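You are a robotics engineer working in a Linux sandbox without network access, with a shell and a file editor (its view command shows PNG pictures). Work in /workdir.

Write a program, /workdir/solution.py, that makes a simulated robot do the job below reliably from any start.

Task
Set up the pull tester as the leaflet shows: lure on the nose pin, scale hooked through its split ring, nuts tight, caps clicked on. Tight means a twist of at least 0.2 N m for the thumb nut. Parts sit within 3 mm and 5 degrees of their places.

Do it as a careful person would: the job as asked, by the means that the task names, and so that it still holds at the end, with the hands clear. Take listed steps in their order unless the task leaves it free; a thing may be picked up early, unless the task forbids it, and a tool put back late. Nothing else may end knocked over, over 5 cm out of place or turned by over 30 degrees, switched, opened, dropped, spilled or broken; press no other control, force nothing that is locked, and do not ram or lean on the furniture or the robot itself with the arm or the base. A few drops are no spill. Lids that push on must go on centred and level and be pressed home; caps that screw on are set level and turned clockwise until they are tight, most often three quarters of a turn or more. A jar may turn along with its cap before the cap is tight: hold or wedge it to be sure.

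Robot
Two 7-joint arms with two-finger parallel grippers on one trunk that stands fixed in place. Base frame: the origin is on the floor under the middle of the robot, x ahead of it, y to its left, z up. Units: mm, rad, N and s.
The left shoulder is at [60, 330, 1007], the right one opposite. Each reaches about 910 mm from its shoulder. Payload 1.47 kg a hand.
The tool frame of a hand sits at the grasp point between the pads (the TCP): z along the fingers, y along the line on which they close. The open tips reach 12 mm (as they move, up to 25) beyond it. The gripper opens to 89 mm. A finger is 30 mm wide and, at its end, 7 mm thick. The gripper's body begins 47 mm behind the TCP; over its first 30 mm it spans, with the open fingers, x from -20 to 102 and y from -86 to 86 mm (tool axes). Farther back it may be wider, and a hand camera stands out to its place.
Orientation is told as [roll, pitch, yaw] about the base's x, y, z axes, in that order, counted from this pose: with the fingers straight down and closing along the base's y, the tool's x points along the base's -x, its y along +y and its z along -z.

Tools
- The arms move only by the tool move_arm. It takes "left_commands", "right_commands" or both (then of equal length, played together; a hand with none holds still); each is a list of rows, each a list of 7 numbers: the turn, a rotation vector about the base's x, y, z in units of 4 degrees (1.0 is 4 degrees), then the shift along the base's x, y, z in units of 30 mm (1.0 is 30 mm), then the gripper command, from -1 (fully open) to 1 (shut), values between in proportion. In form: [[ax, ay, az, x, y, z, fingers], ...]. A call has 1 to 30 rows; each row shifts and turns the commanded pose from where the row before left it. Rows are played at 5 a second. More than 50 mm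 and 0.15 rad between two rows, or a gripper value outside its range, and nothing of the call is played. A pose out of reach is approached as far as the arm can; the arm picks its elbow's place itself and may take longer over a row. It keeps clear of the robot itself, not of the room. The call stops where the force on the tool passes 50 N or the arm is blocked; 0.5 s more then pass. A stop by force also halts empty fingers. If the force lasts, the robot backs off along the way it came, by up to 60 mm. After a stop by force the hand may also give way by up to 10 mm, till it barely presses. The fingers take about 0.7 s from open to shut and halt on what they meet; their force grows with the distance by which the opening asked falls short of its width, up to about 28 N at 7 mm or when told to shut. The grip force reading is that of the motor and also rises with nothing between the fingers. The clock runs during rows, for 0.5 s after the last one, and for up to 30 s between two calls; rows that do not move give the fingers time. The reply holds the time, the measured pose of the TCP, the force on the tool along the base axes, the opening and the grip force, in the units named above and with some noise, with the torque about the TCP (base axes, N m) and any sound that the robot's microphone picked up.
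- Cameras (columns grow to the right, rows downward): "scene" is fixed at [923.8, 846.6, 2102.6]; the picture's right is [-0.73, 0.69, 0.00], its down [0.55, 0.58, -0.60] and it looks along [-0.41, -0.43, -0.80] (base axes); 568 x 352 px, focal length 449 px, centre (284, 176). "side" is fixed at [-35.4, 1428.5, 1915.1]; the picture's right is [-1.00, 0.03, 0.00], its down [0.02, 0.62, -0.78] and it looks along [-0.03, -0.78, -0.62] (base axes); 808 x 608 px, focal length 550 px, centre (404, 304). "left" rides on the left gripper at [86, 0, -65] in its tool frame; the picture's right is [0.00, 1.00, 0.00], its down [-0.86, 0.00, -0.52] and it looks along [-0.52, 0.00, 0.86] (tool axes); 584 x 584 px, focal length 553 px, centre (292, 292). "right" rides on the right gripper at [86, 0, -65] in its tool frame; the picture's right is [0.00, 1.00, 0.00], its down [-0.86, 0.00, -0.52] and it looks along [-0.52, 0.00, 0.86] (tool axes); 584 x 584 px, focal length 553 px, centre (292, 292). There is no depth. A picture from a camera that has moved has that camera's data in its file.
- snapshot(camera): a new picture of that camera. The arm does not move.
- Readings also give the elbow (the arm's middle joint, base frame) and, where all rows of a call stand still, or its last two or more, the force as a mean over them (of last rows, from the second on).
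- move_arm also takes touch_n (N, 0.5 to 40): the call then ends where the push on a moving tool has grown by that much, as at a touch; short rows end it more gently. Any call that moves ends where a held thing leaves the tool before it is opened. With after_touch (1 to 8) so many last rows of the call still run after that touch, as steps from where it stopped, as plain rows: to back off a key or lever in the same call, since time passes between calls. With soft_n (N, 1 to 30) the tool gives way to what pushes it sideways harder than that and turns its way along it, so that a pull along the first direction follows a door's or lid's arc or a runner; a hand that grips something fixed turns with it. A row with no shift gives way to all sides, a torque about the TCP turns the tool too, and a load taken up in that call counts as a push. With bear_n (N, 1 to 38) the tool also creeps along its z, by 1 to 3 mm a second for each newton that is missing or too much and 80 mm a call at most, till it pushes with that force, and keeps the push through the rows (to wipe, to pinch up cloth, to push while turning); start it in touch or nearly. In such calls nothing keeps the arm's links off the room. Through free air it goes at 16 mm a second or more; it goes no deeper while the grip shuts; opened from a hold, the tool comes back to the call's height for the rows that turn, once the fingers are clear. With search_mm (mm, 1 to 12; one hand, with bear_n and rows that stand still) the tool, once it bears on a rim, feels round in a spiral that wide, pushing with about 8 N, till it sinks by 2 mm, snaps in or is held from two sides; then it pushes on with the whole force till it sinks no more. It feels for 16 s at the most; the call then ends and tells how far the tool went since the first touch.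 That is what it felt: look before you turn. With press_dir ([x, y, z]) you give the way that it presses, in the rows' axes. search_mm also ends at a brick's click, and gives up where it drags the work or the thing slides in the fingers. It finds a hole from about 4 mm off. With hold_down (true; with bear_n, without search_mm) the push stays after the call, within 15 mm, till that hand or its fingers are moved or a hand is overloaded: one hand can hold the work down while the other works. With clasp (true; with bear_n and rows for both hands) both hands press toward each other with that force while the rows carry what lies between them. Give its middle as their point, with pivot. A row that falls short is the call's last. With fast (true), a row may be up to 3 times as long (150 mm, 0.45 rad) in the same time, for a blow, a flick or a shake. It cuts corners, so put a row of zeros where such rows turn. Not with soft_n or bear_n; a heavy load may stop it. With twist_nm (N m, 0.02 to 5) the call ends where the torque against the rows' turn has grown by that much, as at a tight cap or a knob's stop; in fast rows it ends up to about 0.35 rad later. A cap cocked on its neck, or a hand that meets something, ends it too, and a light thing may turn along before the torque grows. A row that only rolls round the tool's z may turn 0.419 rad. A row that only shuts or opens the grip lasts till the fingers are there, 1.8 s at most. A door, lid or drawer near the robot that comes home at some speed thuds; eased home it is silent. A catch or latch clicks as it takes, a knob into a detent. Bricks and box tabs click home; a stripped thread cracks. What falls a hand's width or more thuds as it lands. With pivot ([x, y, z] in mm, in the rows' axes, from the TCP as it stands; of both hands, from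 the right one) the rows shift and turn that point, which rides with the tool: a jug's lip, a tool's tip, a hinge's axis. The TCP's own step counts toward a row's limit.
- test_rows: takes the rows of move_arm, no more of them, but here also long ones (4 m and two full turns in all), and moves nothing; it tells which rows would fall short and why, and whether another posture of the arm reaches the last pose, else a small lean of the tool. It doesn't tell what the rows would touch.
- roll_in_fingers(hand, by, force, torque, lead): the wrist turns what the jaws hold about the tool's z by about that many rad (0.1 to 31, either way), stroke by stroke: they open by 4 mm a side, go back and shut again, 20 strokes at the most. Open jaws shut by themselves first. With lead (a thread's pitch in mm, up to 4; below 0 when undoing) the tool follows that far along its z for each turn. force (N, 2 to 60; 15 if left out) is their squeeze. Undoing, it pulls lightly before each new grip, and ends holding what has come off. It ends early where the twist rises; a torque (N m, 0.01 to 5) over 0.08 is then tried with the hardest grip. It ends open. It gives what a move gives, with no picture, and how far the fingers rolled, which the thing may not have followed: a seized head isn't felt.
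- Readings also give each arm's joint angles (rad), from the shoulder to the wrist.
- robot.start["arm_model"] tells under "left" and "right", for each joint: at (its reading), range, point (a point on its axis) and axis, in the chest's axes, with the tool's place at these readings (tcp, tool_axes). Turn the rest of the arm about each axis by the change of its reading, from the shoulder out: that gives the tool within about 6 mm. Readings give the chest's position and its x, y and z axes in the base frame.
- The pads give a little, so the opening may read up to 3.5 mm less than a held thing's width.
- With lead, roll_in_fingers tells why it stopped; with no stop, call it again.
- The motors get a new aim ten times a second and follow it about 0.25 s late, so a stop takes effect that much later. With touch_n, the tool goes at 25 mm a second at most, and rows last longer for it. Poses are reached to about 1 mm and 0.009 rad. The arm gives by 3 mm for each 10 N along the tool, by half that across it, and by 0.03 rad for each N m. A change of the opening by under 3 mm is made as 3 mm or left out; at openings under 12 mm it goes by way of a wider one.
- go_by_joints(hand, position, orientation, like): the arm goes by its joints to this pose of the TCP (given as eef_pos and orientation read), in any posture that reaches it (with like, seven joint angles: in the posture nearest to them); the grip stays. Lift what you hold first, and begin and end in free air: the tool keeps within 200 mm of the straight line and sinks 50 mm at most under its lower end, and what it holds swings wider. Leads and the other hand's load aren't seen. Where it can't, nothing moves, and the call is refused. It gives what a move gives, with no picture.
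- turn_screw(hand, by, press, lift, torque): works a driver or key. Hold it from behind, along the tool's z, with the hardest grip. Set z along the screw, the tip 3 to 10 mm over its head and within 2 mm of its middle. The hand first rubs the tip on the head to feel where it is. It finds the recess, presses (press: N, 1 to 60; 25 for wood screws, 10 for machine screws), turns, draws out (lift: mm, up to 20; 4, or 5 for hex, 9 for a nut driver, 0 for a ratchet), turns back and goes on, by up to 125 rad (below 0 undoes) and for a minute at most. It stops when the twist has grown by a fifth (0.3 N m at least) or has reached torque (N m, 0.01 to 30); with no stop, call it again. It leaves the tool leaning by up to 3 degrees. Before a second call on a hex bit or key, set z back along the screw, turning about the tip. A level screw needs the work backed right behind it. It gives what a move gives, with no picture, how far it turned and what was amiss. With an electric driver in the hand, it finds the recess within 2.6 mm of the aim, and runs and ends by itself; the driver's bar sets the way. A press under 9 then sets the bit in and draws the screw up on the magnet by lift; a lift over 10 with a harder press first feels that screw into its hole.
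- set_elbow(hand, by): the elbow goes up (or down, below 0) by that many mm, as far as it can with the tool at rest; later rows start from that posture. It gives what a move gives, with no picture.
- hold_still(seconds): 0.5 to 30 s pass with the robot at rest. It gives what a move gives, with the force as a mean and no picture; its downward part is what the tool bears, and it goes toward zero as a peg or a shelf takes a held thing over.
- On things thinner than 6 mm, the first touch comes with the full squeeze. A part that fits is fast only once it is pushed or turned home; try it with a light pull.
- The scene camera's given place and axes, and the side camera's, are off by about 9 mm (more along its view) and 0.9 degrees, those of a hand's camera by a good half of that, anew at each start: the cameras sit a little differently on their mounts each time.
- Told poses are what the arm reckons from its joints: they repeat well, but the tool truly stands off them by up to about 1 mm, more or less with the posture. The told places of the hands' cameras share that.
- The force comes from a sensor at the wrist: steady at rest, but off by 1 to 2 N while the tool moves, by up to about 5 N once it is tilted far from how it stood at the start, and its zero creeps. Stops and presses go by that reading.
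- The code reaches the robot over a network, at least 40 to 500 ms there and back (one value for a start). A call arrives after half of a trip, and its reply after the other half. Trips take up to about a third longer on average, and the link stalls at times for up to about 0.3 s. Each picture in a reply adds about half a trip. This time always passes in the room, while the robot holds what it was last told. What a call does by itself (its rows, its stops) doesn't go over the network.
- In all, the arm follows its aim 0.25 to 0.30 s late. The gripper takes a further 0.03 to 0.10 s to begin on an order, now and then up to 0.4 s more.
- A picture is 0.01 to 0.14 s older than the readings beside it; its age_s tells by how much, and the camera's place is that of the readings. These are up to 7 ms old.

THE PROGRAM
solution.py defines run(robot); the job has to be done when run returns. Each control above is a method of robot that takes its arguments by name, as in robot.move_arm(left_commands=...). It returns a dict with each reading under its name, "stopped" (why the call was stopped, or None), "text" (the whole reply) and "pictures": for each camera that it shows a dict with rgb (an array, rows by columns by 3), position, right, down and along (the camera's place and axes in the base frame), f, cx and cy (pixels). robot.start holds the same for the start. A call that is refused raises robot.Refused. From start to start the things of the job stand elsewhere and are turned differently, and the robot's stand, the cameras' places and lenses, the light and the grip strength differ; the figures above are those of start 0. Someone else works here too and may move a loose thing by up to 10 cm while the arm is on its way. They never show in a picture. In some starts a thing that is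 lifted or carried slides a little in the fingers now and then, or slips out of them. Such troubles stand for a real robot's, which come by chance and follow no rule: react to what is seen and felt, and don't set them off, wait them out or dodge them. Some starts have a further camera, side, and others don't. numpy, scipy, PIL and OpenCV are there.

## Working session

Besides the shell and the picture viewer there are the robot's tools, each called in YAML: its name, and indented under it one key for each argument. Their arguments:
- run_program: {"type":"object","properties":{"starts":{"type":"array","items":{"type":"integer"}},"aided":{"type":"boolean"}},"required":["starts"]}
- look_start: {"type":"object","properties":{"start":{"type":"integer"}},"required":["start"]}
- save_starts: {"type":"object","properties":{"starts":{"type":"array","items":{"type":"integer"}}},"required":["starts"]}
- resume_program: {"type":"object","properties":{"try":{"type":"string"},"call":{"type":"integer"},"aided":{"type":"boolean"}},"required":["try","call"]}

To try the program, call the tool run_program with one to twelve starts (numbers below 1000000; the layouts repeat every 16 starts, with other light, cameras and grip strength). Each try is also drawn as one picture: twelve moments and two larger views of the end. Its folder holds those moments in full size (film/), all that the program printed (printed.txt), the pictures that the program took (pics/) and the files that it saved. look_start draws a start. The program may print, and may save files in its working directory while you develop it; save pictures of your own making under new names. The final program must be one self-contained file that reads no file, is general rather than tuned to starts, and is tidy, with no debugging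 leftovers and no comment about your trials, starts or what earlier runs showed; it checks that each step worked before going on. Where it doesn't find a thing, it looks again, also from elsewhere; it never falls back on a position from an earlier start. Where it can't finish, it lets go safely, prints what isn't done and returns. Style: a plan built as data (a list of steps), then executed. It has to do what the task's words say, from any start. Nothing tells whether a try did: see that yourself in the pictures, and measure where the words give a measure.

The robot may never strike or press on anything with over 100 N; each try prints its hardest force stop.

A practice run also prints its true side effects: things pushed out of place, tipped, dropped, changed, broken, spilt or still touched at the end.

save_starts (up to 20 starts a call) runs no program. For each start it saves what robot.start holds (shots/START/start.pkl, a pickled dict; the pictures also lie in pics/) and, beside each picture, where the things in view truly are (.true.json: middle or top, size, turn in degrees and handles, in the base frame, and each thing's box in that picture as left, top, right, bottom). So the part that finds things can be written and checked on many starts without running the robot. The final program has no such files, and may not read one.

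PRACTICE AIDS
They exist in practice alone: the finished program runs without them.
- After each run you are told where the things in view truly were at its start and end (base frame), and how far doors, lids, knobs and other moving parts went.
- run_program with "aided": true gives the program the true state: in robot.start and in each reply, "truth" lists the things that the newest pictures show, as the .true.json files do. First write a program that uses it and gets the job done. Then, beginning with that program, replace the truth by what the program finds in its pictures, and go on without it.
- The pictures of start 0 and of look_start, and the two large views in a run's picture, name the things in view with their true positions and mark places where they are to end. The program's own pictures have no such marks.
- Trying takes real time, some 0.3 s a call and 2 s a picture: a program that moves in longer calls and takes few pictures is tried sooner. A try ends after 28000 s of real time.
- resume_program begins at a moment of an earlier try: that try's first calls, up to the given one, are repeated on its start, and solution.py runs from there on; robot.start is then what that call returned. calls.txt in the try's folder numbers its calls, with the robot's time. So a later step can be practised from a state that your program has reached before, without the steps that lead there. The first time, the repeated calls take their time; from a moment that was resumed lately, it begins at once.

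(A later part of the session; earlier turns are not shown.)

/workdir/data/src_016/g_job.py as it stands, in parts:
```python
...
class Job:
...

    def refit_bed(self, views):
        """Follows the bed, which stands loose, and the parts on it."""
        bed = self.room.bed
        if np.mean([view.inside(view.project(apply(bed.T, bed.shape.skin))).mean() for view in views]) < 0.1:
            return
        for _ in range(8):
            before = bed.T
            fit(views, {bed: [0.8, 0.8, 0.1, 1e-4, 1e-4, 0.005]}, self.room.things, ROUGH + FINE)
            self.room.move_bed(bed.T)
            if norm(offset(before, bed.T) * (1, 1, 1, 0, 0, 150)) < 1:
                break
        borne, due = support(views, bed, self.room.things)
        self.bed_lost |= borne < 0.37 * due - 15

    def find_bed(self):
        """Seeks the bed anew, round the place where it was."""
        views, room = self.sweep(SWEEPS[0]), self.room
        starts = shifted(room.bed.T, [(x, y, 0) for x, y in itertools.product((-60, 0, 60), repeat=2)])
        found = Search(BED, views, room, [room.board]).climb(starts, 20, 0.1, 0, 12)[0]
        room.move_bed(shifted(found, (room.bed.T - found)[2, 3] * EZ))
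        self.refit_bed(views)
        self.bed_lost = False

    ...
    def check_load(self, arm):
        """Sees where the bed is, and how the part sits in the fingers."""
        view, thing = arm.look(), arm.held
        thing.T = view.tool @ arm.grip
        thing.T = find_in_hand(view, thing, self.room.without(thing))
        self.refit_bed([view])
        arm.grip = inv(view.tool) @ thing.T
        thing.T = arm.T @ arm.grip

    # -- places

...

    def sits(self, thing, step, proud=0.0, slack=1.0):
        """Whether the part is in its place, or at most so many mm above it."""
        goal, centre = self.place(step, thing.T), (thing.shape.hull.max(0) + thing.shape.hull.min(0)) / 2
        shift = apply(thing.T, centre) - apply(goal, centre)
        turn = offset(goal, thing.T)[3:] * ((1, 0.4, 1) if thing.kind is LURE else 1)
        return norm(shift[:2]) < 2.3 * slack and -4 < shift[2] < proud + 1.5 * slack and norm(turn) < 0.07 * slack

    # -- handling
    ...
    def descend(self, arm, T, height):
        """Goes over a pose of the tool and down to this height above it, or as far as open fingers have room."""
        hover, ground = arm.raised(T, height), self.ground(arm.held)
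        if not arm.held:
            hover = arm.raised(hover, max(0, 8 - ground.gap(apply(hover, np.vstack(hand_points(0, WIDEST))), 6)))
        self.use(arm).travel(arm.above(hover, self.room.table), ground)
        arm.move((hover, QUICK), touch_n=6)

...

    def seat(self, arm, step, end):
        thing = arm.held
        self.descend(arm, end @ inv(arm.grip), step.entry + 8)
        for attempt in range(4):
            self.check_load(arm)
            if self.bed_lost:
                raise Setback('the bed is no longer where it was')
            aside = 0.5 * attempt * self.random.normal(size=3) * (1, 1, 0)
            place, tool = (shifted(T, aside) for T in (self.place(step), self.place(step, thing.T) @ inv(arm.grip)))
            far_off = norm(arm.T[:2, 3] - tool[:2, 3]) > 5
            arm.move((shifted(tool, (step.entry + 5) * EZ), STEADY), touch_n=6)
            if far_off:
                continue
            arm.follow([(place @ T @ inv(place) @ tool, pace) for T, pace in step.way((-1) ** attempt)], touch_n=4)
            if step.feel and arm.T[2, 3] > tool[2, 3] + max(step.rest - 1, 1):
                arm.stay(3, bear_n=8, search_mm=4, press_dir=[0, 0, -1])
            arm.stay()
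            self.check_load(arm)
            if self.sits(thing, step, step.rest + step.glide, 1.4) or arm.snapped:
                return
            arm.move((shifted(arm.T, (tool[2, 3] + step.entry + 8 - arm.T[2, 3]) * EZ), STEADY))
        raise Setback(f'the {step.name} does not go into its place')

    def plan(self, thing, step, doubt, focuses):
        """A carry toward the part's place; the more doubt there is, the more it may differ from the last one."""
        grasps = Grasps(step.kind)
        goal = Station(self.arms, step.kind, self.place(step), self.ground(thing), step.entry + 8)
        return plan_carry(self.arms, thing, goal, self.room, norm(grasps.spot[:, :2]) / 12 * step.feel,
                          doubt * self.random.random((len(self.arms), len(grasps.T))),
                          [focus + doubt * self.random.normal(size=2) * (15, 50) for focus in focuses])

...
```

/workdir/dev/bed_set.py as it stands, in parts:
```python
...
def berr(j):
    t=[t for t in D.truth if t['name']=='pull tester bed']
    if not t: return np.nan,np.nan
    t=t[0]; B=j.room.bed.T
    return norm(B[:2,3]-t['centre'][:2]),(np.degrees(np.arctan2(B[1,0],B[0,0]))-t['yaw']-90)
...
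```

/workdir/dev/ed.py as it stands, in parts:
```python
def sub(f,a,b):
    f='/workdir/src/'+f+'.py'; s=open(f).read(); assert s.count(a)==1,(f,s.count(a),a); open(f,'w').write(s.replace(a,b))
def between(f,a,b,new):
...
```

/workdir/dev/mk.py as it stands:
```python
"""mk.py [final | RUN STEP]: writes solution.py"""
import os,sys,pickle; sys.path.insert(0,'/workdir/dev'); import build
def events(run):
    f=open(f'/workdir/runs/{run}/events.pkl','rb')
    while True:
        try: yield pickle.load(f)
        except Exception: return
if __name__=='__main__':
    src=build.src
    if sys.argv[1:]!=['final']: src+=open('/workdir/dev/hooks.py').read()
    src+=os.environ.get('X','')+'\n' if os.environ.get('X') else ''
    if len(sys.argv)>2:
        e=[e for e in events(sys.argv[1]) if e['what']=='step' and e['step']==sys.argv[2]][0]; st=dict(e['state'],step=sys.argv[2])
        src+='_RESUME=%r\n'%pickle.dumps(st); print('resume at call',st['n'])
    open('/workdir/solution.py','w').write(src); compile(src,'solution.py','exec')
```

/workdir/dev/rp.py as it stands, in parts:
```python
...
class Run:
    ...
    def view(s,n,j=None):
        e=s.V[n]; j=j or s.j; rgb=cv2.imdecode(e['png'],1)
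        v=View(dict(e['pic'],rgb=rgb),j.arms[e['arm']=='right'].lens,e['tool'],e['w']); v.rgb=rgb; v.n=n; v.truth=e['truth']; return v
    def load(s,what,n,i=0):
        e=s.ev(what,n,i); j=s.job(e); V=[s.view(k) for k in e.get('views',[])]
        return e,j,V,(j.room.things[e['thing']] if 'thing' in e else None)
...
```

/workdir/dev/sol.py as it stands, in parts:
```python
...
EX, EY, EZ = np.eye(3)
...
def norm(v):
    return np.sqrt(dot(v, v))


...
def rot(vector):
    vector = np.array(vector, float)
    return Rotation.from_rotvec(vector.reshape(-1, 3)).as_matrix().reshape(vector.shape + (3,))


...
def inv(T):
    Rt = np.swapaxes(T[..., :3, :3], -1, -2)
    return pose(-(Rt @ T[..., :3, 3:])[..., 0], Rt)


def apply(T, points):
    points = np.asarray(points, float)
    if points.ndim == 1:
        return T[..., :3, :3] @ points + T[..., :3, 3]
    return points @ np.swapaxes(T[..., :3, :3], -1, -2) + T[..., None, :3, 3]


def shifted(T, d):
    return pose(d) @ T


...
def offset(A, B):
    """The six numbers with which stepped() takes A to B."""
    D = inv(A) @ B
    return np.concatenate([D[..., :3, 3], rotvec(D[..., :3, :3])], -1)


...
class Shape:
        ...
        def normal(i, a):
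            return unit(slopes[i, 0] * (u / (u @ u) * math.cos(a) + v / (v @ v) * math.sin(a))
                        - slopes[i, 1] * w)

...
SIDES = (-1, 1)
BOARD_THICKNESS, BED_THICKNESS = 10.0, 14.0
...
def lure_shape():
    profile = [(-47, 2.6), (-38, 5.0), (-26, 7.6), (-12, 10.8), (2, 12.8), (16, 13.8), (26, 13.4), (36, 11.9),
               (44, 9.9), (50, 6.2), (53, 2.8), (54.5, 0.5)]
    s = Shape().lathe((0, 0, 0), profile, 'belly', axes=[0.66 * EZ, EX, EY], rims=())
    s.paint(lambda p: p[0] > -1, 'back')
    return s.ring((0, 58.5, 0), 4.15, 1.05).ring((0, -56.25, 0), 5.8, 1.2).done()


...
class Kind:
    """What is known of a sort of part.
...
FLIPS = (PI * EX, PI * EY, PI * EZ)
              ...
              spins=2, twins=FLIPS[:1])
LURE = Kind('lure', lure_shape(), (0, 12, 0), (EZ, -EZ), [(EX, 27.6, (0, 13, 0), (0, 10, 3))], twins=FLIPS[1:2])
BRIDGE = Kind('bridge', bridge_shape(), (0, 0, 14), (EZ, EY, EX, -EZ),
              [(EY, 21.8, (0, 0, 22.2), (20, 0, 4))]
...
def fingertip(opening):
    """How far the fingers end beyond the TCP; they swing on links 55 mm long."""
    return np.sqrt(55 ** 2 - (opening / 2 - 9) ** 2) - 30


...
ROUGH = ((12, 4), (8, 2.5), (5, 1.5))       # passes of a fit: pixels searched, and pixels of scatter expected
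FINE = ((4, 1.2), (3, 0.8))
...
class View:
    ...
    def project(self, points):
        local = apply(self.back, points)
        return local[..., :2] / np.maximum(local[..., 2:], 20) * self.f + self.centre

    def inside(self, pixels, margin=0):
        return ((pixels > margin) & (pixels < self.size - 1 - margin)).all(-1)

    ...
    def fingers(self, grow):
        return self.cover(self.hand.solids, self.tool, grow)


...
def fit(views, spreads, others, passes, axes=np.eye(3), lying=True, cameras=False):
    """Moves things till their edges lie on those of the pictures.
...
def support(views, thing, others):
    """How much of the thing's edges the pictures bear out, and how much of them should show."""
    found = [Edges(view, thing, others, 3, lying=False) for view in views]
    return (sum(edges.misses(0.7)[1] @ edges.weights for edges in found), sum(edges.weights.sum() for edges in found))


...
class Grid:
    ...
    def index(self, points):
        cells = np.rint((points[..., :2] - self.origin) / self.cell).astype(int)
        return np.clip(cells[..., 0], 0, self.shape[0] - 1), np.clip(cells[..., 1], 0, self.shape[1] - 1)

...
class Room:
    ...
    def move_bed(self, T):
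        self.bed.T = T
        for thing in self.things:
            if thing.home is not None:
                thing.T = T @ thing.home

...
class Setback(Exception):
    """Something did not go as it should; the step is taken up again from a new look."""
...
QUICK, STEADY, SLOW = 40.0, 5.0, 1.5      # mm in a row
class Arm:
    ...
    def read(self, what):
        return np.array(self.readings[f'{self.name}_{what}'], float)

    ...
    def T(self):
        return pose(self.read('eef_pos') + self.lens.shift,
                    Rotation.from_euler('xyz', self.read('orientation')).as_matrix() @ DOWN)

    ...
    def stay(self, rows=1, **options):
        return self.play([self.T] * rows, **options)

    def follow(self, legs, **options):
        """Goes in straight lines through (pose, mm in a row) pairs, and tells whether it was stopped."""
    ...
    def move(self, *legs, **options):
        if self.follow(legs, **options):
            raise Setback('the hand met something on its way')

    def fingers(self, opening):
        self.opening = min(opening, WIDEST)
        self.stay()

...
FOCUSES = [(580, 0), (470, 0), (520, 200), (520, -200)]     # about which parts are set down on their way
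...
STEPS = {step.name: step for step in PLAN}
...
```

```bash
cd /workdir/dev; cat ed.py; python3 - <<'EOF'
from ed import *
f='g_job.py'
s=open('/workdir/src/'+f).read()
a=s.index("    def refit_bed(self, views):"); b=s.index("    def find_bed(self):")
s=s[:a]+'''    def fit_bed(self, views, T):
        """Fits the bed from this pose on; tells how much of its edges the views then bear out, and how much is due."""
        room = self.room
        room.move_bed(shifted(T, (room.table + BOARD_THICKNESS + BED_THICKNESS - T[2, 3]) * EZ))
        for _ in range(8):
            before = room.bed.T
            fit(views, {room.bed: [0.8, 0.8, 0.1, 1e-4, 1e-4, 0.005]}, room.things, ROUGH + FINE)
            room.move_bed(room.bed.T)
            if norm(offset(before, room.bed.T) * (1, 1, 1, 0, 0, 150)) < 1:
                break
        return support(views, room.bed, room.things)

    def refit_bed(self, views):
        """Follows the bed, which stands loose, and the parts on it."""
        bed, start = self.room.bed, self.room.bed.T
        if np.mean([view.inside(view.project(apply(bed.T, bed.shape.skin))).mean() for view in views]) < 0.1:
            return
        borne, due = self.fit_bed(views, start)
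        if borne < 0.47 * due - 4:      # it may have caught on the wrong edges
            fits = [(borne + 0.06 * due, due, bed.T)]
            fits += [(*self.fit_bed(views, shifted(start, 5 * way)), bed.T) for way in (EX, -EX, EY, -EY)]
            borne, due, best = max(fits, key=lambda found: found[0] / (found[1] + 15))
            self.room.move_bed(best)
            self.bed_lost |= borne < 0.43 * due - 12

'''+s[b:]
s=s.replace('''        room.move_bed(shifted(found, (room.bed.T - found)[2, 3] * EZ))
        self.refit_bed(views)''','''        room.move_bed(found)
        self.refit_bed(views)''')
s=s.replace('''        """Sees where the bed is, and how the part sits in the fingers."""''','''        """Sees how the part sits in the fingers, and returns that view."""''')
s=s.replace('''        self.refit_bed([view])
        arm.grip = inv(view.tool) @ thing.T
        thing.T = arm.T @ arm.grip
''','''        arm.grip = inv(view.tool) @ thing.T
        thing.T = arm.T @ arm.grip
        return view
''')
s=s.replace('''    def sits(self, thing, step, proud=0.0, slack=1.0):
        """Whether the part is in its place, or at most so many mm above it."""''','''    def sits(self, thing, step, proud=0.0, slack=1.0, aside=0.0):
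        """Whether the part is in its place, or at most so many mm above it and beside it."""''')
s=s.replace('''        return norm(shift[:2]) < 2.3 * slack and -4 < shift[2] < proud + 1.5 * slack and norm(turn) < 0.07 * slack
''','''        return (norm(shift[:2]) < 2.3 * slack + aside and -4 < shift[2] < proud + 1.5 * slack
                and norm(turn) < 0.07 * slack)
''')
a=s.index("    def seat(self, arm, step, end):"); b=s.index("    def plan(self, thing")
s=s[:a]+'''    def insert(self, arm, step, place, tool, side):
        """Takes the held part down to this place. Where it comes to bear on a rim, the hand feels for the way in."""
        way = step.way(side)
        arm.follow([(place @ T @ inv(place) @ tool, pace) for T, pace in way], touch_n=4)
        if step.feel and arm.T[2, 3] > tool[2, 3] + step.entry - 4:
            arm.stay(3, bear_n=8, search_mm=4, press_dir=[0, 0, -1])
            upright = shifted(tool, (arm.held.T - place)[:3, 3])
            arm.follow([(upright, SLOW), (shifted(upright, ((way[-1][0] + tool - upright)[2, 3]) * EZ), SLOW)], touch_n=4)
        arm.stay()

    def seat(self, arm, step, end):
        thing = arm.held
        self.descend(arm, end @ inv(arm.grip), step.entry + 8)
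        for attempt in range(4):
            self.refit_bed([self.check_load(arm)])
            if self.bed_lost:
                raise Setback('the bed is no longer where it was')
            aside = 0.5 * attempt * self.random.normal(size=3) * (1, 1, 0)
            place, tool = (shifted(T, aside) for T in (self.place(step), self.place(step, thing.T) @ inv(arm.grip)))
            far_off = norm(arm.T[:2, 3] - tool[:2, 3]) > 5
            arm.move((shifted(tool, (step.entry + 5) * EZ), STEADY), touch_n=6)
            if far_off:
                continue
            self.insert(arm, step, place, tool, (-1) ** attempt)
            self.refit_bed([self.check_load(arm)])
            if arm.snapped or self.sits(thing, step, step.rest + step.glide, 1.4, 4 * step.feel):
                if step.clicks and not arm.snapped:
                    arm.follow([(shifted(arm.T, -14 * EZ), SLOW)], touch_n=20)
                return
            arm.move((shifted(arm.T, (tool[2, 3] + step.entry + 8 - arm.T[2, 3]) * EZ), STEADY))
        self.bed_lost = True
        raise Setback(f'the {step.name} does not go into its place')

'''+s[b:]
open('/workdir/src/'+f,'w').write(s)
EOF
cd ..; python3 dev/build.py; cat > dev/bed2.py <<'EOF'
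from bed_set import *
def one(run,lo=0,hi=10**9,push=0):
    r=Run(run,hi); out=[]; rng=np.random.default_rng(1)
    for e in r.E:
        if e['what'] not in('hand','refit') or e['state']['n']<lo: continue
        j,V=load(r,run,e); bed=j.room.bed; B0=bed.T.copy()
        if np.mean([v.inside(v.project(apply(bed.T,bed.shape.skin))).mean() for v in V])<.1: continue
        if push: j.room.move_bed(shifted(B0,rot(rng.random()*6.3*EZ)@EX*push))
        t0=time.process_time(); j.refit_bed(V); dt=time.process_time()-t0; b,d=support(V,bed,j.room.things)
        out.append((run,e['state']['n'],e['what'],b/max(d,1),d,*berr(j),norm((bed.T-B0)[:2,3]),j.bed_lost,dt))
    return out
if __name__=='__main__':
    with mp.Pool(2) as p: R=p.starmap(one,[('016_start59',380,640),('016_start57',),('016_start57',0,10**9,5),('016_start62',0,10**9,5),('015_start45',)],1)
    for L in R:
        print(L[0][0],len(L),'bad',sum(x[5]>2.5 for x in L),'lost',sum(x[8] for x in L),'dt %.2f'%np.mean([x[9] for x in L]))
        print(' | '.join('%d%s r%.2f d%.0f e%.1f m%.1f %s'%(x[1],x[2][0],x[3],x[4],x[5],x[7],'L'*int(x[8])) for x in L if x[5]>2.2 or x[8]))
EOF
cd dev; timeout 560 python3 bed2.py
```

```text
def sub(f,a,b):
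    f='/workdir/src/'+f+'.py'; s=open(f).read(); assert s.count(a)==1,(f,s.count(a),a); open(f,'w').write(s.replace(a,b))
def between(f,a,b,new):
    f='/workdir/src/'+f+'.py'; s=open(f).read(); assert s.count(a)==1,(f,s.count(a),a); i=s.index(a); j=s.index(b,i+1) if b else len(s); open(f,'w').write(s[:i]+new+s[j:])
016_start59 40 bad 1 lost 0 dt 0.82
593h r0.70 d5 e4.5 m3.2 
016_start57 54 bad 0 lost 0 dt 0.25
530h r0.56 d228 e2.2 m0.8 
016_start57 54 bad 6 lost 0 dt 0.87
61r r0.51 d140 e2.5 m2.5  | 108h r0.48 d162 e6.0 m5.7  | 360r r0.64 d509 e2.8 m1.5  | 489h r0.47 d117 e3.3 m3.0  | 558h r0.40 d114 e4.0 m3.2  | 697h r0.65 d181 e3.7 m3.1  | 702h r0.54 d91 e3.8 m2.7 
016_start62 52 bad 14 lost 0 dt 0.96
61r r0.51 d121 e2.9 m2.4  | 78h r0.41 d105 e2.8 m3.5  | 107h r0.51 d85 e3.2 m3.0  | 126r r0.46 d103 e2.9 m0.0  | 157r r0.48 d589 e3.5 m3.4  | 173h r0.46 d117 e3.8 m4.8  | 311h r0.45 d143 e3.5 m3.7  | 315h r0.34 d123 e5.4 m4.3  | 516h r0.51 d85 e3.8 m4.8  | 536r r0.47 d174 e2.5 m3.1  | 560r r0.47 d277 e2.7 m2.8  | 575h r0.48 d36 e9.2 m9.2  | 628h r0.14 d4 e5.0 m5.0  | 657h r0.44 d105 e6.9 m6.3  | 693h r0.48 d87 e3.3 m2.4 
015_start45 49 bad 1 lost 0 dt 0.19
554r r0.59 d86 e2.8 m0.0 
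```

```bash
cd /workdir; awk '/===== lure/{f=1} /===== bridge/{f=0} f' runs/016_start50/mylog.txt | cut -c1-170 | head -24; ./dev/x 300 <<'EOF'
r=Run('016_start50',200)
evs=[e for e in r.E if e['what']=='plan' and e['step']=='lure']
print([e['state']['n'] for e in evs])
for th in (1.0,1.15,1.25,1.35):
  for e in evs[1:3]:
    j=r.job(e); t=j.room.things[e['thing']]
    LURE.rolls=[(0,th*i*EX) for i in SIDES]
    try:
        t0=time.time(); c=j.plan(t,STEPS['lure'],0,FOCUSES)
        ln=lambda T:np.degrees(np.arccos(-T[2,2]))*np.sign(T[2,0])
        print(th,e['state']['n'],c.arm.name,'lean %.0f > %.0f'%(ln(c.tool),ln(c.end@c.grasp)),c.end[:3,3].round(),c.end[:3,1].round(2),c.last,apply(c.grasp,fingertip(c.width)*EZ).round(1),round(time.time()-t0))
    except Setback as s: print(th,e['state']['n'],s)
EOF
```

```text
86 156s 53c  ===== lure
93 165s 54c  bed moved [ 0.44 -0.63  0.38  0.51] now [756.02  93.12 764.67]
93 165s 55c  refit lure at [648.5 291.1 758.5] tilt 1.5 /0 err [ 0.5  0.1 -0.5] dyaw -0 moved 0.9
93 165s 56c  carry left w 27.6 lean 1>0 tip [ 0. 23. -2.] last
102 186s 57c    > heard: thud / stopped (left hand): the held thing left the tool; the commanded pose is now the measured one
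102 186s 57c  SETBACK the lure slipped out of the fingers
111 196s 58c  bed moved [-0.86  0.38  0.76 -0.38] now [755.16  93.5  765.44]
111 196s 59c  LOST lure [681. 265. 869.]
114 201s 62c  refit lure at [619.6 322.9 759.5] tilt 177.7 /178 err [ 0.6 -0.1  0.5] dyaw 0 moved 136.4
121 211s 64c  refit lure at [619.3 323.1 759.3] tilt 178.4 /178 err [0.3 0.1 0.3] dyaw 0 moved 0.4
121 211s 67c  SETBACK no grasp takes the lure to its place
128 222s 69c  refit lure at [619.  323.3 758.5] tilt 179.3 /178 err [ 0.   0.3 -0.5] dyaw 0 moved 1.0
128 222s 73c  SETBACK no grasp takes the lure to its place
135 233s 75c  refit lure at [618.7 322.8 758.9] tilt 177.3 /178 err [-0.3 -0.2 -0.1] dyaw 0 moved 0.8
135 233s 78c  SHOVE left lean 0 [[573.0, 312.0, 776.0], [607.0, 312.0, 776.0]]
151 261s 80c  bed moved [-0.71  0.6  -0.01  0.28] now [754.45  94.1  765.43]
151 261s 80c  refit lure at [635.6 324.4 759. ] tilt 178.2 /178 err [-0.4 -0.6 -0. ] dyaw 0 moved 20.5
151 261s 84c  SETBACK no grasp takes the lure to its place
159 275s 86c  bed moved [-0.58 -1.08 -0.22 -0.47] now [753.88  93.02 765.21]
159 275s 87c  refit lure at [635.3 324.4 758.9] tilt 178.8 /178 err [-0.7 -0.6 -0.1] dyaw 0 moved 0.3
159 275s 91c  SETBACK no grasp takes the lure to its place
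167 290s 94c  refit lure at [635.4 324.5 758.8] tilt 179.5 /178 err [-0.6 -0.5 -0.2] dyaw 0 moved 0.2
167 290s 97c  SHOVE left lean 0 [[598.0, 313.0, 776.0], [632.0, 313.0, 776.0]]
183 319s 99c  bed moved [-0.28 -0.99 -0.19 -0.45] now [753.58  91.95 764.91]
[93, 121, 128, 151, 159, 183, 191]
1.0 121 left lean 31 > 30 [ 620. -188.  759.] [-0. -1.  0.] False [ 0.  23.4 -2.1] 9
1.0 128 left lean 30 > 30 [ 620. -188.  759.] [-0. -1.  0.] False [ 0.  23.4 -2.1] 8
1.15 121 left lean 59 > -54 [540.  -5. 796.] [0.   0.41 0.91] False [ 0.   2.9 -5.7] 2
1.15 128 left lean 60 > -54 [540.  -5. 796.] [0.   0.41 0.91] False [ 0.   7.3 -8.2] 3
1.25 121 left lean 49 > -58 [632.  33. 809.] [-0.16 -0.27  0.95] False [ 0.   5.5 -6.8] 3
1.25 128 left lean 50 > -58 [632.  33. 809.] [-0.16 -0.27  0.95] False [ 0.   5.5 -6.8] 3
1.35 121 left lean 49 > -53 [540.  -3. 800.] [0.   0.22 0.98] False [ 0.   5.5 -6.8] 2
1.35 128 left lean 50 > -53 [540.  -3. 800.] [0.   0.22 0.98] False [ 0.   5.5 -6.8] 3
```

```bash
cd /workdir/dev; python3 - <<'EOF'
from ed import *
sub('b_parts',"""LURE = Kind('lure', lure_shape(), (0, 12, 0), (EZ, -EZ), [(EX, 27.6, (0, 13, 0), (0, 10, 3))], twins=FLIPS[1:2])""",
"""LURE = Kind('lure', lure_shape(), (0, 12, 0), (EZ, -EZ), [(EX, 27.6, (0, 13, 0), (0, 10, 3))],
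            twins=FLIPS[1:2], rolls=[(0, 1.25 * i * EX) for i in SIDES])""")
sub('g_job',"""            upright = shifted(tool, (arm.held.T - place)[:3, 3])
            arm.follow([(upright, SLOW), (shifted(upright, ((way[-1][0] + tool - upright)[2, 3]) * EZ), SLOW)], touch_n=4)
""","""            found = (arm.held.T - place)[:3, 3]
            home = shifted(tool, found * (1, 1, 0) + way[-1][0][:3, 3])
            arm.follow([(shifted(tool, found), SLOW), (home, SLOW)], touch_n=4)
""")
s=open('mk.py').read()
s=s.replace("""if e['what']=='step' and e['step']==sys.argv[2]][0]""","""if (e['what']=='step' and e['step']==sys.argv[2] if len(sys.argv)<4 else e['what']!='view' and e['state']['n']==int(sys.argv[3]))][-(len(sys.argv)>3)]""")
open('mk.py','w').write(s)
EOF
cd ..; X="_MAXT=900; _MAXREAL=1500; _MAXSB=5; _SKIP={0:['far nut','near nut','lever','pivot cap','scale','peg cap','left post','right post','guard']}" python3 dev/mk.py 016_start50 lure 121; sed -n 118,124p runs/016_start50/calls.txt | cut -c1-120
```

```text
resume at call 121
118 208.7 s go_by_joints
119 209.9 s go_by_joints
120 210.8 s move_arm
121 210.8 s snapshot
122 216.3 s go_by_joints
123 217.2 s move_arm
124 217.2 s snapshot
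```

resume_program:
  try: "016_start50"
  call: 121
  aided: true

```text
start 50: the program ran to its end; ended at 503 s after 154 calls; force stops 0; side effects: none; picture: runs/017_start50/film.png
truly, at the start (base frame, mm): lure cradle middle [755.0, 375.0, 758.0], turned -90.0 degrees; striped pike lure middle [648.0, 291.0, 759.0], turned 66.0 degrees; clamp bridge middle [574.0, 417.0, 751.0], turned -46.0 degrees; pull lever middle [538.0, -170.0, 761.0], turned 16.0 degrees; brass spring scale middle [765.0, -260.0, 762.0], turned 54.0 degrees; grooved guard post middle [625.0, 90.0, 780.0], turned -90.0 degrees; grooved guard post middle [677.0, -218.0, 780.0], turned -87.0 degrees; amber guard middle [620.0, -55.0, 781.0], turned -90.0 degrees; thumb nut middle [565.0, 254.0, 749.0], turned 129.0 degrees; thumb nut middle [557.0, 182.0, 747.0], turned 117.0 degrees; pivot cap middle [672.0, -271.0, 758.0], turned -22.0 degrees; peg cap middle [627.0, 130.0, 758.0], turned 131.0 degrees; tester board middle [695.0, 70.0, 751.0], turned -90.0 degrees
truly, at the end (base frame, mm): lure cradle middle [754.0, 201.0, 772.0], turned -90.0 degrees; striped pike lure middle [755.0, 196.0, 785.0], turned -90.0 degrees; clamp bridge middle [755.0, 201.0, 789.0], turned -90.0 degrees; pull lever middle [538.0, -170.0, 761.0], turned 16.0 degrees; brass spring scale middle [765.0, -260.0, 762.0], turned 54.0 degrees; grooved guard post middle [625.0, 90.0, 780.0], turned -90.0 degrees; grooved guard post middle [677.0, -218.0, 780.0], turned -87.0 degrees; amber guard middle [620.0, -55.0, 781.0], turned -90.0 degrees; thumb nut middle [565.0, 254.0, 749.0], turned 129.0 degrees; thumb nut middle [557.0, 182.0, 747.0], turned 117.0 degrees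; peg cap middle [627.0, 130.0, 758.0], turned 131.0 degrees
The pull tester is set up.
```

```bash
cd /workdir; cut -c1-190 runs/017_start50/mylog.txt
```

```text
0 0s 1c cwd /workdir/runs/017_start50 [636.6, 342.0, 865.8]
121 0s 1c  ===== lure
130 220s 4c  refit lure at [619.  323.4 758.3] tilt 179.3 /178 err [ 0.   0.4 -0.7] dyaw 0 moved 1.2
130 220s 7c  carry left w 27.6 lean 50>-58 tip [ 0.   5.5 -6.8] via [632.  33. 809.] tilt 72
135 236s 8c  confirm True [0.4 0.7 0.1]
139 244s 8c  REFUSED go_by_joints it found no way there; nothing moved
144 257s 9c  load slid [-0.  -0.2  0.3] [-0.   0.2  0.3] off [-124.5 -179.1   53.5] [ 24.8  90.5 124.6]
155 273s 10c  bed moved [ 0.64 -0.35 -1.31 -0.01] now [755.81  93.15 764.13]
155 273s 11c  refit lure at [624.4  17.2 759.8] tilt 1.8 /0 err [ 0.4 -0.8  0.8] dyaw -0 moved 66.5
161 281s 13c  bed moved [-0.03 -0.1  -0.33  0.29] now [755.78  93.05 763.79]
161 281s 14c  refit lure at [624.5  17.  758.8] tilt 0.6 /0 err [ 0.5 -1.  -0.2] dyaw -0 moved 1.0
161 281s 17c  carry left w 27.6 lean 10>10 tip [ 0.   3.2 -2. ] via [540. -12. 749.] tilt 0
165 292s 18c  confirm True [-0.7  0.1 -0.5]
173 311s 19c  load slid [-0.4 -0.  -0.2] [ 0.2  0.3 -0.4] off [-215.  -209.4  -15.5] [ 0.2 -0.   0. ]
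184 326s 20c  refit lure at [539.8 -12.7 749.5] tilt 0.8 /0 err [-0.2  0.3  0.5] dyaw 0 moved 1.4
184 326s 21c  carry left w 27.6 lean 1>-0 tip [ 0. 23. -2.] last
197 350s 23c  load slid [-0.2 -0.2  0.2] [-0.3 -0.3  0.2] off [-0.4  0.4 17.1] [-0.4 -0.  -0.2]
197 350s 23c  bed moved [-1.72  0.35  0.07 -0.55] now [754.06  93.39 763.86]
201 355s 23c  load slid [ 0.  -0.   0.3] [ 0.3 -0.4 -0.1] off [ 0.3 -0.4  0.2] [-0.3  0.2  0.1]
210 367s 25c  bed moved [ 1.04  0.45  0.45 -0.11] now [755.32  93.9  764.26]
210 367s 26c  refit lure at [755.5 196.8 784.3] tilt 0.7 /0 err [ 0.5  0.8 -0.7] dyaw -0 moved 1.1
210 367s 26c  sits? off [-0.4 -1.4 -0.9] [0.4 0.6 0.1]
210 367s 26c  ===== bridge
217 377s 28c  refit bridge at [574.  417.3 750.5] tilt 90.0 /90 err [ 0.   0.3 -0.5] dyaw 0 moved 0.8
217 377s 38c  carry left w 26.2 lean -30>60 tip [-22.9   4.2  13.1] via [642.  23. 793.] tilt 90
230 413s 40c  load slid [0.1 0.  0.6] [-0.2  0.2 -0.2] off [-125.7 -169.9   22.2] [ 23.3  88.2 -23.6]
241 428s 42c  bed moved [0.21 0.08 0.5  0.3 ] now [755.53  93.98 764.76]
241 428s 43c  refit bridge at [631.1  29.2 793.2] tilt 90.0 /90 err [1.1 1.2 0.2] dyaw 0 moved 0.6
241 428s 57c  carry right w 21.8 lean -30>60 tip [-18.8   0.   19.9] last
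247 452s 58c  confirm True [-0.3 -0.7 -0.6]
251 461s 59c  REFUSED go_by_joints it found no way there; nothing moved
256 472s 59c  load slid [-0.1  0.1 -0.1] [-0.1 -0.2  0.2] off [-0.1 -0.5 45.7] [-0.   0.1 -0.5]
256 472s 59c  bed moved [ 0.19 -0.73 -0.97  0.15] now [755.72  93.25 763.79]
260 479s 60c  load slid [-0.1 -0.1  0.1] [ 0.4 -0.3  0.3] off [0.2 0.9 0.3] [ 0.5 -0.1  0.2]
271 497s 64c  refit bridge at [755.5 201.1 788.5] tilt 0.2 /0 err [ 0.5  0.1 -0.5] dyaw -0 moved 0.7
271 497s 64c  sits? off [-0.   0.7 -0.4] [ 0.2  0.1 -0. ]
273 503s 64c END
```

```bash
cd /workdir; cp -r src data/src_018; X="_MAXT=3200; _MAXREAL=7000; _MAXSB=8" python3 dev/mk.py
```

```text
(no output)
```

run_program:
  starts: [64,66,68,69,70,71,72,74,75,77,78,79]
  aided: true

```text
start 64: the simulator could not run this start; take another

start 66: the program ran to its end; ended at 1607 s after 783 calls; force stops 0; side effects: none; picture: runs/018_start66/film.png
truly, at the start (base frame, mm): lure cradle middle [755.0, 375.0, 758.0], turned -90.0 degrees; striped pike lure middle [648.0, 291.0, 759.0], turned 66.0 degrees; clamp bridge middle [574.0, 417.0, 751.0], turned -46.0 degrees; pull lever middle [538.0, -170.0, 761.0], turned 16.0 degrees; brass spring scale middle [765.0, -260.0, 762.0], turned 54.0 degrees; grooved guard post middle [625.0, 90.0, 780.0], turned -90.0 degrees; grooved guard post middle [677.0, -218.0, 780.0], turned -87.0 degrees; amber guard middle [620.0, -55.0, 781.0], turned -90.0 degrees; thumb nut middle [565.0, 254.0, 749.0], turned 129.0 degrees; thumb nut middle [557.0, 182.0, 747.0], turned 117.0 degrees; pivot cap middle [672.0, -271.0, 758.0], turned -22.0 degrees; peg cap middle [627.0, 130.0, 758.0], turned 131.0 degrees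; tester board middle [695.0, 70.0, 751.0], turned -90.0 degrees; pull tester bed middle [755.0, 93.0, 782.0], turned -90.0 degrees
truly, at the end (base frame, mm): lure cradle middle [754.0, 201.0, 772.0], turned -90.0 degrees; striped pike lure middle [756.0, 196.0, 785.0], turned -90.0 degrees; clamp bridge middle [755.0, 201.0, 789.0], turned -90.0 degrees; pull lever middle [729.0, -37.0, 785.0], turned -90.0 degrees; brass spring scale middle [755.0, 47.0, 788.0], turned -90.0 degrees; grooved guard post middle [719.0, 152.0, 794.0], turned -90.0 degrees; grooved guard post middle [719.0, 78.0, 794.0], turned 90.0 degrees; amber guard middle [719.0, 115.0, 809.0], turned -90.0 degrees; thumb nut middle [787.0, 200.0, 809.0], turned -39.0 degrees; thumb nut middle [723.0, 200.0, 809.0], turned 140.0 degrees; pivot cap middle [785.0, -37.0, 785.0], turned -138.0 degrees; peg cap middle [755.0, -37.0, 804.0], turned 166.0 degrees
The pull tester is set up.

start 68: the simulator could not run this start; take another

start 69: the simulator could not run this start; take another

start 70: the program ran to its end; ended at 1835 s after 952 calls; force stops 0; side effects: none; picture: runs/018_start70/film.png
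truly, at the start (base frame, mm): lure cradle middle [705.0, 225.0, 758.0], turned -90.0 degrees; striped pike lure middle [540.0, 39.0, 759.0], turned 6.0 degrees; clamp bridge middle [592.0, 157.0, 763.0], turned -61.0 degrees; pull lever middle [493.0, -318.0, 766.0], turned 159.0 degrees; brass spring scale middle [767.0, -386.0, 761.0], turned -48.0 degrees; grooved guard post middle [575.0, -60.0, 780.0], turned -90.0 degrees; grooved guard post middle [499.0, -83.0, 770.0], turned 17.0 degrees; amber guard middle [570.0, -205.0, 781.0], turned -90.0 degrees; thumb nut middle [527.0, 95.0, 757.0], turned -174.0 degrees; thumb nut middle [493.0, -15.0, 747.0], turned -57.0 degrees; pivot cap middle [624.0, -246.0, 758.0], turned -129.0 degrees; peg cap middle [657.0, -454.0, 748.0], turned -171.0 degrees; tester board middle [645.0, -80.0, 751.0], turned -90.0 degrees
truly, at the end (base frame, mm): lure cradle middle [706.0, 50.0, 772.0], turned -91.0 degrees; striped pike lure middle [706.0, 47.0, 785.0], turned -91.0 degrees; clamp bridge middle [706.0, 50.0, 789.0], turned -90.0 degrees; pull lever middle [680.0, -188.0, 785.0], turned -89.0 degrees; brass spring scale middle [706.0, -105.0, 788.0], turned -90.0 degrees; grooved guard post middle [670.0, 2.0, 794.0], turned -90.0 degrees; grooved guard post middle [670.0, -72.0, 794.0], turned 90.0 degrees; amber guard middle [606.0, -141.0, 752.0], turned -60.0 degrees; thumb nut middle [738.0, 50.0, 809.0], turned -123.0 degrees; thumb nut middle [674.0, 50.0, 809.0], turned -84.0 degrees; pivot cap middle [736.0, -187.0, 785.0], turned -32.0 degrees; peg cap middle [706.0, -187.0, 804.0], turned 161.0 degrees
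bridge: the bridge slipped out of the fingers
lever: the lever slipped out of the fingers
scale: the scale slipped out of the fingers
guard: the guard slipped out of the fingers
guard: no grasp fits the guard where it lies
guard: no grasp fits the guard where it lies
guard: the guard can be neither gripped nor pushed free
guard: no grasp fits the guard where it lies
guard: no grasp fits the guard where it lies
guard: the guard can be neither gripped nor pushed free
guard: no grasp fits the guard where it lies
guard: no grasp fits the guard where it lies
The pull tester is set up.

start 71: the program ran to its end; ended at 1494 s after 673 calls; force stops 0; side effects: none; picture: runs/018_start71/film.png
truly, at the start (base frame, mm): lure cradle middle [705.0, 325.0, 758.0], turned -90.0 degrees; striped pike lure middle [543.0, 291.0, 759.0], turned -154.0 degrees; clamp bridge middle [586.0, 185.0, 763.0], turned 121.0 degrees; pull lever middle [485.0, -296.0, 763.0], turned 30.0 degrees; brass spring scale middle [684.0, -336.0, 754.0], turned 98.0 degrees; grooved guard post middle [575.0, 40.0, 780.0], turned -90.0 degrees; grooved guard post middle [571.0, -197.0, 780.0], turned -31.0 degrees; amber guard middle [570.0, -105.0, 781.0], turned -90.0 degrees; thumb nut middle [509.0, 118.0, 747.0], turned -133.0 degrees; thumb nut middle [631.0, 383.0, 747.0], turned 99.0 degrees; pivot cap middle [478.0, -117.0, 748.0], turned -86.0 degrees; peg cap middle [471.0, -196.0, 748.0], turned -16.0 degrees
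truly, at the end (base frame, mm): lure cradle middle [706.0, 150.0, 772.0], turned -90.0 degrees; striped pike lure middle [707.0, 146.0, 785.0], turned -90.0 degrees; clamp bridge middle [706.0, 150.0, 789.0], turned -90.0 degrees; pull lever middle [680.0, -87.0, 785.0], turned -89.0 degrees; brass spring scale middle [706.0, -4.0, 788.0], turned -91.0 degrees; grooved guard post middle [670.0, 102.0, 794.0], turned -90.0 degrees; grooved guard post middle [670.0, 28.0, 794.0], turned 90.0 degrees; amber guard middle [670.0, 65.0, 809.0], turned 91.0 degrees; thumb nut middle [738.0, 150.0, 809.0], turned 62.0 degrees; thumb nut middle [674.0, 150.0, 809.0], turned 44.0 degrees; pivot cap middle [736.0, -87.0, 785.0], turned -147.0 degrees; peg cap middle [706.0, -87.0, 804.0], turned 159.0 degrees
The pull tester is set up.

start 72: the simulator could not run this start; take another

start 74: the simulator could not run this start; take another

start 75: the simulator could not run this start; take another

start 77: the simulator could not run this start; take another

start 78: the program ran to its end; ended at 1494 s after 744 calls; force stops 0; side effects: none; picture: runs/018_start78/film.png
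truly, at the start (base frame, mm): lure cradle middle [705.0, 325.0, 758.0], turned -90.0 degrees; striped pike lure middle [507.0, 324.0, 752.0], turned -57.0 degrees; clamp bridge middle [552.0, 181.0, 763.0], turned 68.0 degrees; pull lever middle [518.0, -288.0, 770.0], turned -61.0 degrees; brass spring scale middle [678.0, -330.0, 755.0], turned -58.0 degrees; grooved guard post middle [575.0, 40.0, 780.0], turned -90.0 degrees; grooved guard post middle [607.0, -32.0, 780.0], turned 126.0 degrees; amber guard middle [570.0, -105.0, 781.0], turned -90.0 degrees; thumb nut middle [570.0, 414.0, 747.0], turned -88.0 degrees; thumb nut middle [616.0, 91.0, 757.0], turned -149.0 degrees; pivot cap middle [477.0, -126.0, 749.0], turned -106.0 degrees; peg cap middle [795.0, -162.0, 748.0], turned -8.0 degrees; tester board middle [645.0, 20.0, 751.0], turned -90.0 degrees; pull tester bed middle [705.0, 43.0, 782.0], turned -90.0 degrees
truly, at the end (base frame, mm): lure cradle middle [706.0, 150.0, 772.0], turned -90.0 degrees; striped pike lure middle [707.0, 148.0, 785.0], turned -90.0 degrees; clamp bridge middle [705.0, 150.0, 789.0], turned 91.0 degrees; pull lever middle [680.0, -86.0, 785.0], turned -90.0 degrees; brass spring scale middle [707.0, -3.0, 788.0], turned -90.0 degrees; grooved guard post middle [670.0, 103.0, 794.0], turned -90.0 degrees; grooved guard post middle [670.0, 28.0, 794.0], turned 90.0 degrees; amber guard middle [670.0, 65.0, 809.0], turned 91.0 degrees; thumb nut middle [674.0, 150.0, 809.0], turned -78.0 degrees; thumb nut middle [738.0, 150.0, 809.0], turned 149.0 degrees; pivot cap middle [736.0, -87.0, 785.0], turned -142.0 degrees; peg cap middle [706.0, -86.0, 804.0], turned 121.0 degrees
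far nut: the thumb nut is no longer where it was
The pull tester is set up.

start 79: the program ran to its end; ended at 1757 s after 826 calls; force stops 0; side effects: none; picture: runs/018_start79/film.png
truly, at the start (base frame, mm): lure cradle middle [755.0, 375.0, 758.0], turned -90.0 degrees; striped pike lure middle [650.0, 212.0, 759.0], turned -90.0 degrees; clamp bridge middle [604.0, 223.0, 763.0], turned -174.0 degrees; pull lever middle [710.0, -177.0, 771.0], turned 0.0 degrees; brass spring scale middle [790.0, -244.0, 764.0], turned 93.0 degrees; grooved guard post middle [625.0, 90.0, 780.0], turned -90.0 degrees; grooved guard post middle [675.0, 39.0, 780.0], turned -142.0 degrees; amber guard middle [620.0, -55.0, 781.0], turned -90.0 degrees; thumb nut middle [526.0, 151.0, 747.0], turned -173.0 degrees; thumb nut middle [635.0, 450.0, 747.0], turned -63.0 degrees; pivot cap middle [638.0, -273.0, 758.0], turned -44.0 degrees; peg cap middle [533.0, 60.0, 748.0], turned 92.0 degrees; tester board middle [695.0, 70.0, 751.0], turned -90.0 degrees; pull tester bed middle [755.0, 93.0, 782.0], turned -90.0 degrees
truly, at the end (base frame, mm): lure cradle middle [755.0, 201.0, 772.0], turned -90.0 degrees; striped pike lure middle [756.0, 197.0, 785.0], turned -90.0 degrees; clamp bridge middle [756.0, 201.0, 789.0], turned -90.0 degrees; pull lever middle [729.0, -36.0, 785.0], turned -90.0 degrees; brass spring scale middle [756.0, 47.0, 788.0], turned -90.0 degrees; grooved guard post middle [720.0, 153.0, 794.0], turned -90.0 degrees; grooved guard post middle [719.0, 79.0, 794.0], turned 90.0 degrees; amber guard middle [720.0, 116.0, 809.0], turned -90.0 degrees; thumb nut middle [787.0, 201.0, 809.0], turned -127.0 degrees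; thumb nut middle [723.0, 201.0, 809.0], turned -168.0 degrees; pivot cap middle [786.0, -36.0, 785.0], turned 6.0 degrees; peg cap middle [756.0, -36.0, 804.0], turned -136.0 degrees
right post: the post slipped out of the fingers
The pull tester is set up.
```

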